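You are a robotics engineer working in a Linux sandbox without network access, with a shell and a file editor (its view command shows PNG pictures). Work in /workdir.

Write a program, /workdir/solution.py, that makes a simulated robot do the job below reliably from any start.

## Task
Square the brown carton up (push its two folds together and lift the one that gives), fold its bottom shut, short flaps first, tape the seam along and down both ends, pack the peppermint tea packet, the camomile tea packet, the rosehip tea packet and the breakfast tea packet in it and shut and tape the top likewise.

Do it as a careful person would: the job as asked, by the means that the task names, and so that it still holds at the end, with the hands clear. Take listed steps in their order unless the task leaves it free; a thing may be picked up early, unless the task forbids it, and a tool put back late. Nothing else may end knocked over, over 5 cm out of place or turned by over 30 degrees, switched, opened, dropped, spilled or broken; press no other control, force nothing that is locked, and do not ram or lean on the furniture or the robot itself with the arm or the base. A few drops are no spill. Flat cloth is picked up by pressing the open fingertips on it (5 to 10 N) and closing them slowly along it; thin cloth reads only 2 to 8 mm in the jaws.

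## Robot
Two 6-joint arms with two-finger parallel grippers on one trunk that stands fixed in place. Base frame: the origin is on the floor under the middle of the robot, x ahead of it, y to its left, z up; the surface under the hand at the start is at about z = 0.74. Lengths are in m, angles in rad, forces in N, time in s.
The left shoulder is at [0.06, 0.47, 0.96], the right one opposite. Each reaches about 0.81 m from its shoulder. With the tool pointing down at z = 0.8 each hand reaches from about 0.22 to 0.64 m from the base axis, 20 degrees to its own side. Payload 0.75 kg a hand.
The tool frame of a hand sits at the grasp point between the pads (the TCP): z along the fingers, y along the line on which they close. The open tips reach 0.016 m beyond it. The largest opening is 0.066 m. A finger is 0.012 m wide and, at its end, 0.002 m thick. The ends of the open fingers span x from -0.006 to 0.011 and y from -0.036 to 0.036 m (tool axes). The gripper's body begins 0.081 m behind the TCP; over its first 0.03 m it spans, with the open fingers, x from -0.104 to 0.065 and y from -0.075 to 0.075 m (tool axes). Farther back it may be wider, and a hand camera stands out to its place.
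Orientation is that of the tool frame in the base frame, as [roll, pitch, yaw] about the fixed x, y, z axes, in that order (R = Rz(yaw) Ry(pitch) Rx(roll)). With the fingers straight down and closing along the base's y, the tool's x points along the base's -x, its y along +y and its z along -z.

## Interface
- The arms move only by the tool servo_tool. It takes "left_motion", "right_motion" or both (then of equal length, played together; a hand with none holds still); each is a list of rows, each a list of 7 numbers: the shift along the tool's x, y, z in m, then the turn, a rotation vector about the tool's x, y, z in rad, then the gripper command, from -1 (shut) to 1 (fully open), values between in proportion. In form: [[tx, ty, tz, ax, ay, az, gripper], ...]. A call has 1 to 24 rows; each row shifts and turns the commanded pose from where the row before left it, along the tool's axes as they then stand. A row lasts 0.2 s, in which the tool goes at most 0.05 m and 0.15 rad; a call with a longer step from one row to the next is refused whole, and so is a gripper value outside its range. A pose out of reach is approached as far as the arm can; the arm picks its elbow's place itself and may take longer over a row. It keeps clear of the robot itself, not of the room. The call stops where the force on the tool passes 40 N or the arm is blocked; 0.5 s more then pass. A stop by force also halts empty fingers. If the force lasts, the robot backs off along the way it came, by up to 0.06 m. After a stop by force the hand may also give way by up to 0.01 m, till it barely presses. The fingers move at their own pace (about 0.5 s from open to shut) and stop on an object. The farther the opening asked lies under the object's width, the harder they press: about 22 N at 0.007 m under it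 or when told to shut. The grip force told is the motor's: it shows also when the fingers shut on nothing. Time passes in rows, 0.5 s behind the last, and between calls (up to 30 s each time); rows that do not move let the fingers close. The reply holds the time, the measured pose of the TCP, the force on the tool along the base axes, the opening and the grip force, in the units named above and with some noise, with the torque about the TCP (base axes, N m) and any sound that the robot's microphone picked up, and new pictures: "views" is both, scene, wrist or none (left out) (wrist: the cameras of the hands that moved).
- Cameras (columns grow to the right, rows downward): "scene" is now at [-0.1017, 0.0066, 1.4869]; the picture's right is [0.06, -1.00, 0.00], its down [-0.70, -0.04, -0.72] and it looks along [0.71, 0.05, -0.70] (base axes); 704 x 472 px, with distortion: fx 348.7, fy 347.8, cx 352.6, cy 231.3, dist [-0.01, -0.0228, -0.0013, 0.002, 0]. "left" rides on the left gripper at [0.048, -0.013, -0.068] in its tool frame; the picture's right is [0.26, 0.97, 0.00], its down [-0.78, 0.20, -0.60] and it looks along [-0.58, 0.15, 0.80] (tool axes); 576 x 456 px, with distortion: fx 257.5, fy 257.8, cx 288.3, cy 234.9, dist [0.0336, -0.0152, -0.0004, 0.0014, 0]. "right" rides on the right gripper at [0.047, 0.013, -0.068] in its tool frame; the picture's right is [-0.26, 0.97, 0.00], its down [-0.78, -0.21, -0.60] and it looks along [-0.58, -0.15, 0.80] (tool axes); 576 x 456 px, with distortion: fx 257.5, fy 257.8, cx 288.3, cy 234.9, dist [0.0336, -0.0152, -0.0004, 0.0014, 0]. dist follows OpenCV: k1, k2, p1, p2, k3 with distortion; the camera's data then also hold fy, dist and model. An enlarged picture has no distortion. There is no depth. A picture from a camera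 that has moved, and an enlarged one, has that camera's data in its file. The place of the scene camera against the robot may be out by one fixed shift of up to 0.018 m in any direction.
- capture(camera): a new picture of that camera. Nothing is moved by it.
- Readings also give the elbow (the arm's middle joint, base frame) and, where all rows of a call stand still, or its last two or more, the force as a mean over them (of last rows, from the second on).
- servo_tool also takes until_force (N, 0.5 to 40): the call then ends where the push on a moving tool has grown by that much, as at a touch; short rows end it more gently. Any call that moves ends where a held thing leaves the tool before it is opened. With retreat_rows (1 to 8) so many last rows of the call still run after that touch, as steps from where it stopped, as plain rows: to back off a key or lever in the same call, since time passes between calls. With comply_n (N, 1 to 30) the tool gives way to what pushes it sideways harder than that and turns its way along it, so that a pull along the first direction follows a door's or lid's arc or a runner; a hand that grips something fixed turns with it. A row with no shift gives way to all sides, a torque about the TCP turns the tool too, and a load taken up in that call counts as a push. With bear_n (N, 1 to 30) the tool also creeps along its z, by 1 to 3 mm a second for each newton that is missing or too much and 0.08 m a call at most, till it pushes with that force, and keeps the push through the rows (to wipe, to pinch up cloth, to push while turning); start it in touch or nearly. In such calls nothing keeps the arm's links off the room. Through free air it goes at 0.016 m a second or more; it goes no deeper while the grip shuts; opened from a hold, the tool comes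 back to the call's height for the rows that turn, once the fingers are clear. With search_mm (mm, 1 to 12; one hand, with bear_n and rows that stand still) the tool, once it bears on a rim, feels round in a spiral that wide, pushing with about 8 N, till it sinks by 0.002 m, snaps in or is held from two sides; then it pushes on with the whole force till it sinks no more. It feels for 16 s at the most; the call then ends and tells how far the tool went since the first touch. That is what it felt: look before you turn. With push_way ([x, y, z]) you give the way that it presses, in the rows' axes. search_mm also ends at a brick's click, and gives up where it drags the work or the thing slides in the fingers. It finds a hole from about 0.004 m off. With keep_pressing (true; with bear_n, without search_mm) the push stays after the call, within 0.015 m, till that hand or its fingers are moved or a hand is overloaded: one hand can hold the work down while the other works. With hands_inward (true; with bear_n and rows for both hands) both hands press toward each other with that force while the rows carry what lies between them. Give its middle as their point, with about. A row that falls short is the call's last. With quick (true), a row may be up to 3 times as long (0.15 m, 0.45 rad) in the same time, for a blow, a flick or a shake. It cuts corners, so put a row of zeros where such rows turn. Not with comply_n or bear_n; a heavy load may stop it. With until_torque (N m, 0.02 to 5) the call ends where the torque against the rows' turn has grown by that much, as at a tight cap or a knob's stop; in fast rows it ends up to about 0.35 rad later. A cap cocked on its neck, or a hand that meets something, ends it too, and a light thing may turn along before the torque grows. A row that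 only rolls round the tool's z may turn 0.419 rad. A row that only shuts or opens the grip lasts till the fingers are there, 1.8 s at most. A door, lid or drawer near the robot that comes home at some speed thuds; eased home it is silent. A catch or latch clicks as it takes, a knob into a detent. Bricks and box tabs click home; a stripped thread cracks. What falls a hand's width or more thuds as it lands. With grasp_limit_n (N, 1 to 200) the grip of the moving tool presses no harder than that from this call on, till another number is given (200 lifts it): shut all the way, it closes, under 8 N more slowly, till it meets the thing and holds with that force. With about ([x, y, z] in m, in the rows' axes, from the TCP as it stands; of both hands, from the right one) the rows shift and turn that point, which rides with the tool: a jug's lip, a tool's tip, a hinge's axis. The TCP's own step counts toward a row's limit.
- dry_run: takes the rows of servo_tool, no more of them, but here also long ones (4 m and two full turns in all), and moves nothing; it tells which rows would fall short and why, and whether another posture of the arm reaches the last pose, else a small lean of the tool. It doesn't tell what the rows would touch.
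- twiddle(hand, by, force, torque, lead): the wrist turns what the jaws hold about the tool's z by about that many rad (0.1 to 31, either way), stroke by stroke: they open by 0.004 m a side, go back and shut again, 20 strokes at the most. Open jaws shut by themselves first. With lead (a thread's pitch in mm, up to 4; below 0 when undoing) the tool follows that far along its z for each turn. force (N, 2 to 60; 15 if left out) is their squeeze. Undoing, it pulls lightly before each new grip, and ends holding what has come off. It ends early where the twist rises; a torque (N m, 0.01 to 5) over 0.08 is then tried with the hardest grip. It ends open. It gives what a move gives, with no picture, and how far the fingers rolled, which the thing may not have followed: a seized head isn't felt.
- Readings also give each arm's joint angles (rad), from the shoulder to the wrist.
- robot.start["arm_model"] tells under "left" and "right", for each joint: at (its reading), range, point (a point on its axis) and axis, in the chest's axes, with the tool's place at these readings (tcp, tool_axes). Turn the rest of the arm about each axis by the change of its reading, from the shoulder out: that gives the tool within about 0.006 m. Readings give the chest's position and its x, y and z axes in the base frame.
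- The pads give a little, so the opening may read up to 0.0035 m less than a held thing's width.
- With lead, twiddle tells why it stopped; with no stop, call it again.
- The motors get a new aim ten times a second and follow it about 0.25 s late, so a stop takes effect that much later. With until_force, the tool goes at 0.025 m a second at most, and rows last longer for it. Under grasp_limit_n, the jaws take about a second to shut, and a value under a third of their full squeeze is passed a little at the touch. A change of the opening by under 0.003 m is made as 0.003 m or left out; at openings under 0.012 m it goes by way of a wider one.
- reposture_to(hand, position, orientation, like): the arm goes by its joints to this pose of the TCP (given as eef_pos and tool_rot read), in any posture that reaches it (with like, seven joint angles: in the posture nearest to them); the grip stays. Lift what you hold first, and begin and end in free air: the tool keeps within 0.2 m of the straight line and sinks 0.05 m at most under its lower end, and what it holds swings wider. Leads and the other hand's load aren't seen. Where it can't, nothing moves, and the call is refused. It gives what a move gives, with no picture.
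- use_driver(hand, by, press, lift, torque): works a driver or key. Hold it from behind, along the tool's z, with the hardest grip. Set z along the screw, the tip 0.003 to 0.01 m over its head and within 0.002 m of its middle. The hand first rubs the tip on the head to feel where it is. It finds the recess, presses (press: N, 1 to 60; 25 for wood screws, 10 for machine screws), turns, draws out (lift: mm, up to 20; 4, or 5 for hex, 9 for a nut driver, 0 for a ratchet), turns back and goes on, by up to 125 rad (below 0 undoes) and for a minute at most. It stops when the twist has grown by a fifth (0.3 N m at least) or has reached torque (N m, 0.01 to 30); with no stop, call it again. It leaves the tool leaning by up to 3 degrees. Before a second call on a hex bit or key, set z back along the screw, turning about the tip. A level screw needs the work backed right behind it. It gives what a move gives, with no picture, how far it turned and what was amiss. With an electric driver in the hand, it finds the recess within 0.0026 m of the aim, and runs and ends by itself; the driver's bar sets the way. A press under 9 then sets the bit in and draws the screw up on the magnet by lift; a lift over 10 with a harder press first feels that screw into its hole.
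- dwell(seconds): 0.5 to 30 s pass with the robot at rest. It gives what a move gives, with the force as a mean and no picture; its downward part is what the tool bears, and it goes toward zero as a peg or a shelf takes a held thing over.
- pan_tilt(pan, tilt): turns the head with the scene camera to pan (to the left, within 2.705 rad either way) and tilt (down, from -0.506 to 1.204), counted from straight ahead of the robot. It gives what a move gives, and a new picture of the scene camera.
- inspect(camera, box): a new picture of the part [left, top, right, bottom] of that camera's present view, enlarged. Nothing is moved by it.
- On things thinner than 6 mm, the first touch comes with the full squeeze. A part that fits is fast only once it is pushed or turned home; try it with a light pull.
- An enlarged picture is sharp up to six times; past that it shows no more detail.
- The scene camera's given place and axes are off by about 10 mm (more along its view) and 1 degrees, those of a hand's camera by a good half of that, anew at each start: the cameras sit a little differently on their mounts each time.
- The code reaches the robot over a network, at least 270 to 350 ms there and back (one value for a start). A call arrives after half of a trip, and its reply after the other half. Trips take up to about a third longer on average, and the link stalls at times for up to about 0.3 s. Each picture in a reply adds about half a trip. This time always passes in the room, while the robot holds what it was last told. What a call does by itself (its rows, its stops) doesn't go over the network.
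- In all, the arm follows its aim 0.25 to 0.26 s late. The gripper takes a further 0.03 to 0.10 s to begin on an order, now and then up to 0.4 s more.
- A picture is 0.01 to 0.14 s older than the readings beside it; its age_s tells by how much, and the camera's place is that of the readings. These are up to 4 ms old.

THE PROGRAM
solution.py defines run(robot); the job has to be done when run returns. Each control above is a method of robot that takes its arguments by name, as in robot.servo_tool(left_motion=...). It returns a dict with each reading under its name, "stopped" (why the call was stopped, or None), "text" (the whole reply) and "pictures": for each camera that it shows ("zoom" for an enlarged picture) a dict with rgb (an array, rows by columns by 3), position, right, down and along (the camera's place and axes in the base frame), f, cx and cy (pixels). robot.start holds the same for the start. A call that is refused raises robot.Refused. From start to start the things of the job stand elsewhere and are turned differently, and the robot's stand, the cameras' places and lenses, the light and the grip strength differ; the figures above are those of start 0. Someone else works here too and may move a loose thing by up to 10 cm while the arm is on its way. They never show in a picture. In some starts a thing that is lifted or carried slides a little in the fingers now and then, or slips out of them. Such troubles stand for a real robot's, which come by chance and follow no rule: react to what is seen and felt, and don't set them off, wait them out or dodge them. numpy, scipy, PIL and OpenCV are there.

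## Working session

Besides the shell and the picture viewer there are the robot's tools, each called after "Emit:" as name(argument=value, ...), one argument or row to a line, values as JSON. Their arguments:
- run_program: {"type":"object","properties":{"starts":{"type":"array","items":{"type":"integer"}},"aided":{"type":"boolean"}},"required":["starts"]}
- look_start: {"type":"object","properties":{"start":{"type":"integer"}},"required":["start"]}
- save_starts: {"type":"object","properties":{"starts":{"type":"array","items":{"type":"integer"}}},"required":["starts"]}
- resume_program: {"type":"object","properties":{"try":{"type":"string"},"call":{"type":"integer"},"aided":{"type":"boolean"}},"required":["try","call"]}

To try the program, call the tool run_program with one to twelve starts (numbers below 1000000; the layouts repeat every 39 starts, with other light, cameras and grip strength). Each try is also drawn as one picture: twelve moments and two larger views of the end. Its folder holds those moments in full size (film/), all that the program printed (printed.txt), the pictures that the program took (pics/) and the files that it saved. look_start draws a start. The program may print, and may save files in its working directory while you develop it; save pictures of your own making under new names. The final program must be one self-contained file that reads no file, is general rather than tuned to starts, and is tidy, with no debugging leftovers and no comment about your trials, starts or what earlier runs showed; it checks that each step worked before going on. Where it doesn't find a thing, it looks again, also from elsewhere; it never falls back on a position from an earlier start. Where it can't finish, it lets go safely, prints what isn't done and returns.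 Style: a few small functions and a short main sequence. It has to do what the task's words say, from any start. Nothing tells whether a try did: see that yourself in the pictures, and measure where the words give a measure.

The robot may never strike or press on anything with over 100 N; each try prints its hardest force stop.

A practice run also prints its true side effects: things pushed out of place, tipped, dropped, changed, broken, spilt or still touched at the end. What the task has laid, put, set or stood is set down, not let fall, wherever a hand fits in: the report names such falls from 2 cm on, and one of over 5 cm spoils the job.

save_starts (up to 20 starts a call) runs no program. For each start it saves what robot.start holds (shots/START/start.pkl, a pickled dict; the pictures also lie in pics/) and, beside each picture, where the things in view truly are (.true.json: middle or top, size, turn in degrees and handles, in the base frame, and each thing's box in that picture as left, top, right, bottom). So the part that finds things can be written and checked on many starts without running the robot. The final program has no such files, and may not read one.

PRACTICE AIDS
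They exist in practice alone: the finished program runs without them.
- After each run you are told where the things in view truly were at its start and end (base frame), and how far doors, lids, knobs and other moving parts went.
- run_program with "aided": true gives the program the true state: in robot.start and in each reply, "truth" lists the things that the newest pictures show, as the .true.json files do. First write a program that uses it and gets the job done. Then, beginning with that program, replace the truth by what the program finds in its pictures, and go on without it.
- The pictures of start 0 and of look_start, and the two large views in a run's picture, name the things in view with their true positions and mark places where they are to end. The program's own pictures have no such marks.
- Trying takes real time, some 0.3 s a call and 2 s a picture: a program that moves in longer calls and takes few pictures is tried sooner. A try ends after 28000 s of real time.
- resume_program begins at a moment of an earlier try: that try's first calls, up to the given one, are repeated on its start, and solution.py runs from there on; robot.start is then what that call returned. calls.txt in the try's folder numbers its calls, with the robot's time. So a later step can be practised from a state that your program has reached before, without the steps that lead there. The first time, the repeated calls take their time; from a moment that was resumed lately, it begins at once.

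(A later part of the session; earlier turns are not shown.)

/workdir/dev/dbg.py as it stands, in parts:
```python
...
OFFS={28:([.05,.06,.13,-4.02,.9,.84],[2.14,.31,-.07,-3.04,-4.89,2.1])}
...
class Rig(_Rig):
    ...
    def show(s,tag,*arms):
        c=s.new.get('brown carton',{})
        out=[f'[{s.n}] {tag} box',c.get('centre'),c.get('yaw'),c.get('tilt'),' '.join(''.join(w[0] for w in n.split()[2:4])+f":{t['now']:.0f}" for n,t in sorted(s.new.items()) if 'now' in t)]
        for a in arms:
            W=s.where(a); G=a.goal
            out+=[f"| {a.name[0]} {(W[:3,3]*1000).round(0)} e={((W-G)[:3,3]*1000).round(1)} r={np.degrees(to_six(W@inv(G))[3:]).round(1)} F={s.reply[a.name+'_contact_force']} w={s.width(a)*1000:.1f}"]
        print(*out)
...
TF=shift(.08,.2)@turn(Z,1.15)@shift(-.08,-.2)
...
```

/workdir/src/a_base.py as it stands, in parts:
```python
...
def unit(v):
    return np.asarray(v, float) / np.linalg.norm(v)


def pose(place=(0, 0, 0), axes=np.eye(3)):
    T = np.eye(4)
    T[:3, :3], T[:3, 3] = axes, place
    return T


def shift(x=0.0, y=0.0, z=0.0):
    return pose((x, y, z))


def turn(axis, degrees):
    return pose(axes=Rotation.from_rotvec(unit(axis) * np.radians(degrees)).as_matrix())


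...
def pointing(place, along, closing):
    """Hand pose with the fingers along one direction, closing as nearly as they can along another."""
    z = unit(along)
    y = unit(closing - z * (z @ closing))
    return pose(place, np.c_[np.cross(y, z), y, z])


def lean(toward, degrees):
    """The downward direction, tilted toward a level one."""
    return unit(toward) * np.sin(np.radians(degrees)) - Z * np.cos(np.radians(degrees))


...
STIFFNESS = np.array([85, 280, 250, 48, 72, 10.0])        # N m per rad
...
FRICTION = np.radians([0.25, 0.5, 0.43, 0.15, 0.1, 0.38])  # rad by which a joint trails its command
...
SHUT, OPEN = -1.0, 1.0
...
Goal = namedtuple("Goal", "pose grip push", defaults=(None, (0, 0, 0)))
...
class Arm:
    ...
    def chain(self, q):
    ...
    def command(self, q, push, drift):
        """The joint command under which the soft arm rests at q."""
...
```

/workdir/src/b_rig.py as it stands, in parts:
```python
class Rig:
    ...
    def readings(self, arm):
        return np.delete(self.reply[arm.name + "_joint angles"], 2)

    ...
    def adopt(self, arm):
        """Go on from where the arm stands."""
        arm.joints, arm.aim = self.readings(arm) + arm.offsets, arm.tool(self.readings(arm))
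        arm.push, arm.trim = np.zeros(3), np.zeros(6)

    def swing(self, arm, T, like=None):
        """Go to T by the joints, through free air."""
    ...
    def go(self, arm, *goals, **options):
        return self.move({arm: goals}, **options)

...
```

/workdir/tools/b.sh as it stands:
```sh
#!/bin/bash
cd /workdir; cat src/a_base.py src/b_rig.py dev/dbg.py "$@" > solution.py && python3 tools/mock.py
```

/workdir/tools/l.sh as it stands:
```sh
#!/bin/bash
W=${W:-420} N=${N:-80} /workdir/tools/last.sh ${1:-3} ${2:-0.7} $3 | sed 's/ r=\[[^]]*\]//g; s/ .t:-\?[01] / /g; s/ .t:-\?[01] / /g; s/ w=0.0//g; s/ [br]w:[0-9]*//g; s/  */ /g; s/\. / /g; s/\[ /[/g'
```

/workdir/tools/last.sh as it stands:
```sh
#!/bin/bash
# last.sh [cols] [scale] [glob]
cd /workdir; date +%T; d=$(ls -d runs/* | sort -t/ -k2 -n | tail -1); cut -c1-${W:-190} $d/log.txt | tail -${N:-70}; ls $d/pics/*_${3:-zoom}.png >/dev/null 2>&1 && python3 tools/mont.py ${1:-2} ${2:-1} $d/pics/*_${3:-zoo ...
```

View /tmp/m.png

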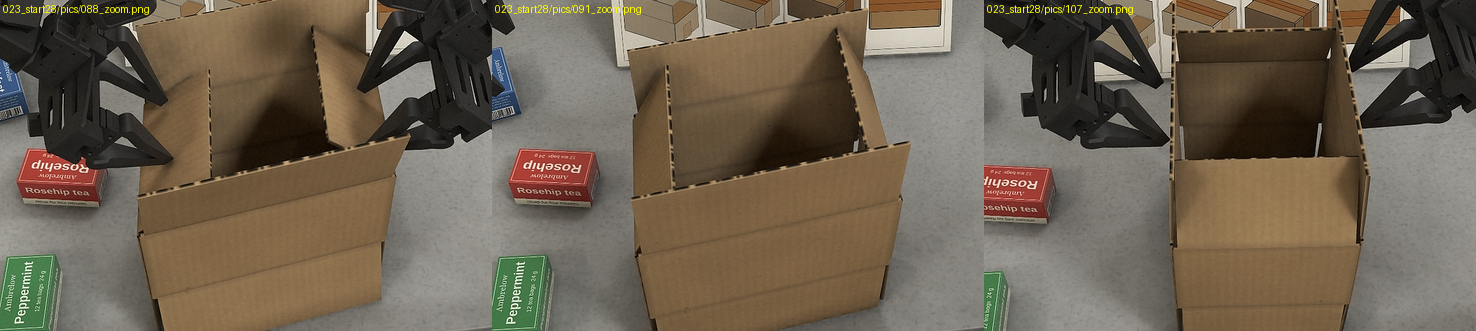

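```bash
cd /workdir
cat > dev/f7.py <<'EOF'
def force(g,a):
    q=g.readings(a); qc=a.command(a.joints,a.push,a.drift); q0=a.command(q+a.offsets,np.zeros(3),a.drift)
    T,P,H=a.chain(q+a.offsets); J=np.cross(H,(T@a.frame)[:3,3]-P); w=1/(STIFFNESS*FRICTION)
    return np.linalg.lstsq(J*w[:,None],STIFFNESS*(qc-q0)*w,rcond=None)[0]
def run(robot):
    g=Rig(robot); L,R=g.arms
    for a,o in zip(g.arms,OFFS[28]): a.offsets=np.radians(o); g.adopt(a); a.grip=SHUT
    B=TF@shift(0.438,-0.094,0.74)@turn(Z,-89)
    TL=B@pointing([-0.07,0,0.008],lean(X,30),Y); TR=B@pointing([0.17,0,0.008],lean(-X,30),X)
    g.swing(R,shift(z=0.1)@TR); g.swing(L,shift(z=0.1)@TL); g.go(L,TL,Goal(TL,push=(0,0,-20)),speed=0.06)
    g.go(R,TR,Goal(TR,push=(0,0,-6)),speed=0.06); t=unit(np.cross(TR[:3,3]-R.shoulder,Z))
    for d in (0,0.02,0.04,0.06):
        g.go(R,Goal(pose(t*d)@TR,push=(0,0,-6)),speed=0.03); F=force(g,R); g.show(f'finger Ft={F@t:.1f} Fz={F[2]:.1f} rd={t@g.reply["right_contact_force"]:.1f}',R)
    g.go(R,shift(z=0.05)@R.goal); g.go(L,shift(z=0.1)@TL); g.go(R,shift(z=0.03)@TR); g.go(R,TR,Goal(TR,push=(0,0,-6)),speed=0.06)
    for d in (0,0.02,0.04,0.06):
        g.go(R,Goal(pose(-t*d)@TR,push=(0,0,-6)),speed=0.03); F=force(g,R); g.show(f'table Ft={F@t:.1f} Fz={F[2]:.1f} rd={t@g.reply["right_contact_force"]:.1f}',R)
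EOF
tools/b.sh dev/f7.py
```

```text
mock ok
```

Emit:
run_program(
  starts=[28],
  aided=true,
)

```text
start 28: the program ran to its end; ended at 29 s after 16 calls; force stops 0; side effects: tea carton back is still touched; picture: runs/024_start28/film.png
truly, at the start (base frame, m): brown carton middle [0.438, -0.094, 0.742], turned -89.0 degrees; peppermint tea packet middle [0.347, 0.184, 0.759], turned -4.0 degrees; brown carton inside top [0.396, -0.094, 0.818], turned -89.0 degrees; camomile tea packet middle [0.47, 0.312, 0.759], turned -43.0 degrees; rosehip tea packet middle [0.492, 0.157, 0.759], turned 72.0 degrees; breakfast tea packet middle [0.655, 0.24, 0.759], turned -165.0 degrees; brown carton left bottom flap middle [0.355, -0.06, 0.748], turned to 0.0 degrees (shut 90.0, open 0.0); brown carton front bottom flap middle [0.352, -0.095, 0.742], turned to 0.0 degrees (shut 90.0, open 0.0); brown carton left wall middle [0.438, -0.058, 0.748], turned to 2.0 degrees (shut 90.0, open 0.0); brown carton back bottom flap middle [0.355, -0.245, 0.751], turned to 0.0 degrees (shut 90.0, open 0.0); brown carton back wall middle [0.442, -0.243, 0.751], turned to 178.0 degrees (shut 90.0, open 0.0); brown carton left top flap middle [0.52, -0.057, 0.748], turned to 0.0 degrees (shut 90.0, open 0.0); brown carton front top flap middle [0.525, -0.092, 0.742], turned to 0.0 degrees (shut 90.0, open 0.0); brown carton back top flap middle [0.528, -0.242, 0.751], turned to 0.0 degrees (shut 90.0, open 0.0)
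truly, at the end (base frame, m): brown carton middle [0.422, -0.044, 0.746], turned -90.0 degrees; peppermint tea packet middle [0.347, 0.184, 0.759], turned -4.0 degrees; brown carton inside top [0.38, -0.046, 0.822], turned -90.0 degrees; camomile tea packet middle [0.47, 0.312, 0.759], turned -43.0 degrees; rosehip tea packet middle [0.492, 0.157, 0.759], turned 72.0 degrees; breakfast tea packet middle [0.655, 0.24, 0.759], turned -165.0 degrees; brown carton back wall middle [0.422, -0.194, 0.749], turned to 178.0 degrees (shut 90.0, open 0.0); brown carton back bottom flap middle [0.336, -0.194, 0.749], turned to 0.0 degrees (shut 90.0, open 0.0); brown carton back top flap middle [0.509, -0.194, 0.749], turned to 0.0 degrees (shut 90.0, open 0.0); brown carton left wall middle [0.423, -0.009, 0.753], turned to 2.0 degrees (shut 90.0, open 0.0); brown carton left top flap middle [0.505, -0.009, 0.753], turned to 0.0 degrees (shut 90.0, open 0.0); brown carton front top flap middle [0.509, -0.044, 0.746], turned to 0.1 degrees (shut 90.0, open 0.0); brown carton left bottom flap middle [0.34, -0.009, 0.753], turned to 0.0 degrees (shut 90.0, open 0.0); brown carton front bottom flap middle [0.336, -0.043, 0.746], turned to 0.1 degrees (shut 90.0, open 0.0); red tape gun middle [0.576, -0.466, 0.769], turned 10.0 degrees; leaflet middle [0.767, -0.124, 0.873], turned -93.0 degrees
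truly, parts that move: brown carton left bottom flap turns from 90 (shut) to 0 (open) degrees: 0 at the start, 0 to 0 on the way, 0 at the end; brown carton front bottom flap turns from 90 (shut) to 0 (open) degrees: 0 at the start, 0 to 0.1 on the way, 0.1 at the end; brown carton left wall turns from 90 (shut) to 0 (open) degrees: 2 at the start, 2 to 2 on the way, 2 at the end; brown carton back bottom flap turns from 90 (shut) to 0 (open) degrees: 0 at the start, 0 to 0 on the way, 0 at the end; brown carton back wall turns from 90 (shut) to 0 (open) degrees: 178 at the start, 178 to 178 on the way, 178 at the end; brown carton left top flap turns from 90 (shut) to 0 (open) degrees: 0 at the start, 0 to 0 on the way, 0 at the end; brown carton front top flap turns from 90 (shut) to 0 (open) degrees: 0 at the start, 0 to 0.1 on the way, 0.1 at the end; brown carton back top flap turns from 90 (shut) to 0 (open) degrees: 0 at the start, 0 to 0 on the way, 0 at the end
```

```bash
cd /workdir && tools/l.sh
```

```text
02:30:07
[5] finger Ft=-0.5 Fz=-11.0 rd=-1.9 box [0.439, -0.095, 0.742] -89.0 0 bb:0 fb:0 lb:0 lw:2 | r [451 -257 752.] e=[0.5 0.1 4 ] F=[-9.0, -2.8, 14.7]
[6] finger Ft=7.4 Fz=-2.2 rd=-7.9 box [0.439, -0.095, 0.742] -89.0 0 bb:0 fb:0 lb:0 lw:2 | r [451 -256 752.] e=[-8.9 18.1 3.8] F=[-9.9, 3.6, 13.5]
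[7] finger Ft=9.0 Fz=0.0 rd=-9.8 box [0.44, -0.095, 0.742] -89.0 0 bb:0 fb:0 lb:0 lw:2 | r [459 -269 752.] e=[-10.4 22.4 4.2] F=[-8.6, 6.5, 12.3]
[8] finger Ft=7.1 Fz=-1.9 rd=-8.4 box [0.44, -0.096, 0.742] -88.0 0 bb:0 fb:0 lb:0 lw:2 | r [471 -291 752.] e=[-8.5 18.3 3.6] F=[-7.7, 5.4, 11.1]
[13] table Ft=1.3 Fz=-6.0 rd=-1.9 box [0.434, -0.086, 0.746] -87.0 2 bb:0 fb:0 lb:0 lw:2 | r [450 -253 750.] e=[0 4 2.3] F=[-3.5, 0.3, 8.6]
[14] table Ft=-3.8 Fz=-8.4 rd=4.1 box [0.432, -0.08, 0.746] -88.0 2 bb:0 fb:0 lb:0 lw:2 | r [447 -247 751.] e=[6.7 -7.8 2.9] F=[4.6, -2.2, 4.6]
[15] table Ft=-3.6 Fz=-9.6 rd=4.1 box [0.428, -0.062, 0.746] -89.0 2 bb:0 fb:0 lb:0 lw:2 | r [438 -229 751.] e=[7.3 -7.3 3 ] F=[4.3, -2.3, 4.5]
[16] table Ft=-2.9 Fz=-9.3 rd=3.4 box [0.422, -0.044, 0.746] -90.0 2 bb:0 fb:0 lb:0 lw:2 | r [428 -210 751.] e=[6.9 -6.2 3.5] F=[3.9, -1.7, 4.6]
```

```bash
cd /workdir && ls && ls src dev tools && wc -l src/* dev/* tools/*
```

```text
__pycache__
dev
pics
runs
shots
solution.py
src
start0
tools
dev:
ba.py
ba2.py
calib_study.py
chk.py
dbg.py
e1.py
e2.py
e3.py
e4.py
e5.py
e6.py
e7.py
e8.py
e9.py
f1.py
f2.py
f3.py
f4.py
f5.py
f6.py
f7.py
fr.py
fr2.py
fr3.py
gshape.py
kin.py
lib0.py
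loc16.pkl
loc28.pkl
loc5.pkl
shapes.py

src:
a_base.py
b_rig.py

tools:
b.sh
cam.py
l.sh
last.sh
mk.sh
mock.py
mont.py
    159 src/a_base.py
    141 src/b_rig.py
     25 dev/ba.py
     47 dev/ba2.py
     63 dev/calib_study.py
     21 dev/chk.py
     71 dev/dbg.py
     23 dev/e1.py
     27 dev/e2.py
     16 dev/e3.py
     19 dev/e4.py
     10 dev/e5.py
     14 dev/e6.py
     16 dev/e7.py
     19 dev/e8.py
     25 dev/e9.py
     19 dev/f1.py
     16 dev/f2.py
     16 dev/f3.py
     15 dev/f4.py
     24 dev/f5.py
     28 dev/f6.py
     16 dev/f7.py
      9 dev/fr.py
     10 dev/fr2.py
     12 dev/fr3.py
     18 dev/gshape.py
     28 dev/kin.py
     95 dev/lib0.py
   3336 dev/loc16.pkl
   4700 dev/loc28.pkl
   3981 dev/loc5.pkl
     30 dev/shapes.py
      2 tools/b.sh
     22 tools/cam.py
      2 tools/l.sh
      3 tools/last.sh
      2 tools/mk.sh
     41 tools/mock.py
     12 tools/mont.py
  13133 total
```

```bash
cd /workdir && cat src/a_base.py src/b_rig.py
```

```text
"""Squares up a flat carton, shuts and tapes its bottom, packs four tea packets, shuts and tapes its top."""
from collections import namedtuple

import cv2
import numpy as np
from scipy.optimize import least_squares
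from scipy.spatial.transform import Rotation

X, Y, Z = np.eye(3)
TABLE = 0.74


class Trouble(Exception):
    """A step did not work."""


# ---------------------------------------------------------------- poses (4 x 4 matrices)

def unit(v):
    return np.asarray(v, float) / np.linalg.norm(v)


def pose(place=(0, 0, 0), axes=np.eye(3)):
    T = np.eye(4)
    T[:3, :3], T[:3, 3] = axes, place
    return T


def shift(x=0.0, y=0.0, z=0.0):
    return pose((x, y, z))


def turn(axis, degrees):
    return pose(axes=Rotation.from_rotvec(unit(axis) * np.radians(degrees)).as_matrix())


def from_six(v):
    return pose(v[:3], Rotation.from_rotvec(v[3:6]).as_matrix())


def to_six(T):
    return np.r_[T[:3, 3], Rotation.from_matrix(T[:3, :3]).as_rotvec()]


def inv(T):
    return pose(-T[:3, :3].T @ T[:3, 3], T[:3, :3].T)


def apply(T, points):
    return np.asarray(points) @ T[:3, :3].T + T[:3, 3]


def between(A, B, part):
    return A @ from_six(to_six(inv(A) @ B) * part)


def pointing(place, along, closing):
    """Hand pose with the fingers along one direction, closing as nearly as they can along another."""
    z = unit(along)
    y = unit(closing - z * (z @ closing))
    return pose(place, np.c_[np.cross(y, z), y, z])


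def lean(toward, degrees):
    """The downward direction, tilted toward a level one."""
    return unit(toward) * np.sin(np.radians(degrees)) - Z * np.cos(np.radians(degrees))


def heading(degrees):
    return turn(Z, degrees)[:3, 0]


def yaw_of(T):
    return np.degrees(np.arctan2(T[1, 0], T[0, 0]))


# ---------------------------------------------------------------- arms

LINKS = np.array([[0, 0, 0], [0.0596, 0, 0.3], [0, 0, 0.2], [0, 0, 0.1], [0, 0, 0.1048], [0, 0, 0.095]])
MASSES = np.array([0, 0.8, 0.5, 0.4, 0.55, 0.2])
LOWEST = np.array([-3.054, -1.815, 0.035, -3.054, -1.833, -3.054])
HIGHEST = np.array([3.054, 1.222, 3.107, 3.054, 2.199, 3.054])
STIFFNESS = np.array([85, 280, 250, 48, 72, 10.0])        # N m per rad
SAG = np.radians([0, 0.148, 0.15, 1.2, 0.45, 0])          # rad per N m of the arm's own weight
FRICTION = np.radians([0.25, 0.5, 0.43, 0.15, 0.1, 0.38])  # rad by which a joint trails its command
TIPS = shift(z=0.016)
SHUT, OPEN = -1.0, 1.0

# A goal of the arm's working frame, with the gripper command and the force to be put on the world there.
Goal = namedtuple("Goal", "pose grip push", defaults=(None, (0, 0, 0)))


def spin(axis, angle):
    c, s = np.cos(angle), np.sin(angle)
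    return np.array([[c, 0, s], [0, 1, 0], [-s, 0, c]] if axis == 1 else [[c, -s, 0], [s, c, 0], [0, 0, 1]])


class Arm:
    """Kinematics of one arm, the errors of its joint readings, and what it was last told."""

    def __init__(self, name, side):
        self.name, self.side = name, side
        self.shoulder = np.array([0.06, 0.47 * side, 0.96])
        self.offsets = np.zeros(6)      # true joint angles less the readings
        self.mount = None               # the camera in the tool frame
        self.frame = TIPS               # the working frame in the tool frame
        self.load = (0.0, np.zeros(3))  # weight held, and its middle in the working frame
        self.joints = self.aim = None
        self.grip, self.push, self.drift, self.trim = OPEN, np.zeros(3), np.zeros(6), np.zeros(6)

    def chain(self, q):
        place, axes, points, hinges = self.shoulder, np.eye(3), [], []
        for axis, angle, link in zip((2, 1, 1, 2, 1, 2), q, LINKS):
            sign = 1 if axis == 1 else -self.side
            points.append(place)
            hinges.append(sign * axes[:, axis])
            axes = axes @ spin(axis, sign * angle)
            place = place + axes @ link
        return pose(place, axes), np.array(points), np.array(hinges)

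    def tool(self, q):
        return self.chain(q)[0]

    def postures(self, T):
        """The joint angles, within their limits, that put the working frame at T."""
        T = T @ inv(self.frame)
        wrist = T[:3, 3] - T[:3, 2] * LINKS[4:, 2].sum() - self.shoulder
        upper, crank, fore = np.linalg.norm(LINKS[1]), np.arctan2(*LINKS[1, ::2]), LINKS[2:4, 2].sum()
        cosine = (wrist @ wrist - upper ** 2 - fore ** 2) / (2 * upper * fore)
        if abs(cosine) > 0.985:
            return []
        bend, swing = np.arccos(cosine), np.arctan2(wrist[1], wrist[0])
        lift = np.arctan2(np.hypot(*wrist[:2]), wrist[2]) - np.arctan2(fore * np.sin(bend), upper + fore * cosine)
        M = (spin(2, swing) @ spin(1, lift + bend)).T @ T[:3, :3]
        found = [np.array([-self.side * swing, lift - crank, bend + crank,
                           -self.side * np.arctan2(f * M[1, 2], f * M[0, 2]), f * np.arccos(np.clip(M[2, 2], -1, 1)),
                           -self.side * np.arctan2(f * M[2, 1], -f * M[2, 0])]) for f in (1, -1)]
        return [q for q in found if np.all(q - self.offsets > LOWEST + 0.04) and np.all(q - self.offsets < HIGHEST - 0.04)]

    def nearest(self, T, q):
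        found = self.postures(T)
        if not found:
            raise Trouble(f"the {self.name} arm does not reach {T[:3, 3].round(3)}")
        return min(found, key=lambda other: np.abs(other - q).max())

    def command(self, q, push, drift):
        """The joint command under which the soft arm rests at q."""
        T, points, hinges = self.chain(q)
        work = T @ self.frame
        middles = (points + np.r_[points[1:], [T[:3, 3]]]) / 2
        own = [hinges[j] @ np.cross(MASSES[j:] @ (middles[j:] - points[j]), -9.81 * Z) for j in range(6)]
        moments = np.cross(work[:3, 3] - points, push) + np.cross(apply(work, self.load[1]) - points, self.load[0] * Z)
        return q - self.offsets + (moments * hinges).sum(1) / STIFFNESS - SAG * own + FRICTION * drift + self.trim

    @property
    def goal(self):
        return self.tool(self.joints) @ self.frame


class Rig:
    """The robot, moved in true coordinates."""

    def __init__(self, robot):
        self.robot, self.reply = robot, robot.start
        self.left, self.right = self.arms = Arm("left", 1), Arm("right", -1)
        for arm in self.arms:
            self.adopt(arm)

    def call(self, control, **arguments):
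        try:
            reply = getattr(self.robot, control)(**arguments)
        except self.robot.Refused as refusal:
            raise Trouble(f"{control} was refused: {refusal}")
        if "left_eef_pos" in reply:
            self.reply = reply
        return reply

    def readings(self, arm):
        return np.delete(self.reply[arm.name + "_joint angles"], 2)

    def where(self, arm):
        return arm.tool(self.readings(arm) + arm.offsets) @ arm.frame

    def width(self, arm):
        return self.reply[arm.name + "_width"]

    def adopt(self, arm):
        """Go on from where the arm stands."""
        arm.joints, arm.aim = self.readings(arm) + arm.offsets, arm.tool(self.readings(arm))
        arm.push, arm.trim = np.zeros(3), np.zeros(6)

    def swing(self, arm, T, like=None):
        """Go to T by the joints, through free air."""
        q = arm.nearest(T, arm.joints if like is None else like)
        arm.drift, arm.push, arm.trim = np.sign(q - arm.joints), np.zeros(3), np.zeros(6)
        command = arm.command(q, arm.push, arm.drift)
        aim = arm.tool(command)
        reply = self.call("reposture_to", hand=arm.name, position=aim[:3, 3].tolist(), like=np.insert(command, 2, 0).tolist(),
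                          orientation=Rotation.from_matrix(aim[:3, :3]).as_euler("xyz").tolist())
        arm.joints, arm.aim = q, aim
        self.check(reply)

    def check(self, reply):
        if reply["stopped"]:
            for arm in self.arms:
                self.adopt(arm)
            raise Trouble(f"a move was stopped: {reply['stopped']}")

    def go(self, arm, *goals, **options):
        return self.move({arm: goals}, **options)

    def move(self, paths, speed=0.2, rate=0.65, rest=0, views="none"):
        """Lead the working frames in straight lines through their goals, the arms keeping step."""
        samples = sample_paths(paths, speed * 0.2, rate * 0.2)
        states = {arm: joint_path(arm, goals) for arm, goals in samples.items()}
        rows = {arm: [] for arm in paths}
        for k in range(len(next(iter(samples.values())))):
            aims = {}
            for arm in paths:
                _, arm.grip, arm.push = samples[arm][k]
                arm.joints, arm.drift = states[arm][k]
                aims[arm] = arm.tool(arm.command(arm.joints, arm.push, arm.drift))
            count = max(steps_needed(arm.aim, aims[arm], 0.049, 0.147) for arm in paths)
            for arm in paths:
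                stops = [between(arm.aim, aims[arm], i / count) for i in range(count + 1)]
                rows[arm] += [[*to_six(inv(A) @ B).tolist(), float(arm.grip)] for A, B in zip(stops, stops[1:])]
                arm.aim = aims[arm]
        for arm in paths:
            rows[arm] += [[0, 0, 0, 0, 0, 0, float(arm.grip)]] * rest
        total = len(rows[arm])
        for k in range(0, total, 24):
            reply = self.call("servo_tool", views=views if k + 24 >= total else "none",
                              **{arm.name + "_motion": rows[arm][k:k + 24] for arm in paths})
            self.check(reply)
        return reply

    def settle(self, *arms):
        """Take out what the arms, in free air, still miss of their goals."""
        for arm in arms:
            miss = arm.joints - self.readings(arm) - arm.offsets
            back = (miss * arm.drift < 0) & (np.abs(miss) > 0.002)
            arm.trim, arm.drift = arm.trim + miss, np.where(back, -arm.drift, arm.drift)
        self.move({arm: [Goal(arm.goal, push=arm.push)] for arm in arms})


def steps_needed(A, B, step, angle):
    change = to_six(inv(A) @ B)
    return max(1, int(np.ceil(max(np.linalg.norm(change[:3]) / step, np.linalg.norm(change[3:]) / angle))))


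def sample_paths(paths, step, angle):
    """Cut each arm's list of goals into equally many short steps."""
    last = {arm: Goal(arm.goal, arm.grip, arm.push) for arm in paths}
    samples = {arm: [] for arm in paths}
    for goals in zip(*paths.values()):
        goals = {arm: goal if isinstance(goal, Goal) else Goal(goal) for arm, goal in zip(paths, goals)}
        count = max(max(steps_needed(last[arm].pose @ inv(arm.frame), goal.pose @ inv(arm.frame), step, angle),
                        int(np.linalg.norm(np.subtract(goal.push, last[arm].push)) / 3)) for arm, goal in goals.items())
        for arm, goal in goals.items():
            A, grip, push = last[arm]
            samples[arm] += [Goal(between(A, goal.pose, part), grip if goal.grip is None else goal.grip,
                                  push + np.subtract(goal.push, push) * part) for part in np.arange(1, count + 1) / count]
            last[arm] = samples[arm][-1]
    return samples


def joint_path(arm, goals):
    """Joint angles along the goals, each with the way that the joints last moved."""
    q, drift, states = arm.joints, arm.drift, []
    for goal in goals:
        new = arm.nearest(goal.pose, q)
        if np.abs(new - q).max() > 0.7:
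            raise Trouble(f"the {arm.name} wrist would have to flip over at {goal.pose[:3, 3].round(3)}")
        q, drift = new, np.clip(drift + (new - q) / 0.001, -1, 1)
        states.append((q, drift))
    return states


def best_path(arm, choices):
    """Of several lists of poses, the one that the arm follows most easily, and the posture to begin it in."""
    rated = []
    for poses in choices:
        dense = [between(A, B, part) for A, B in zip(poses, poses[1:] + poses[-1:])
                 for part in np.linspace(0, 1, steps_needed(A, B, 0.04, 0.13), endpoint=False)]
        for first in arm.postures(poses[0]):
            path = [first]
            try:
                for T in dense:
                    path.append(arm.nearest(T, path[-1]))
            except Trouble:
                continue
            jump, path = np.abs(np.diff(path, axis=0)).max(), np.array(path)
            room = min((path - LOWEST).min(), (HIGHEST - path).min(), 0.3)
            if jump < 0.6:
                rated.append((room - jump - 0.1 * np.abs(path[:, 3]).max(), poses, first))
    if not rated:
        raise Trouble(f"the {arm.name} arm finds no way to {choices[0][-1][:3, 3].round(3)}")
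    return max(rated, key=lambda entry: entry[0])[1:]
```

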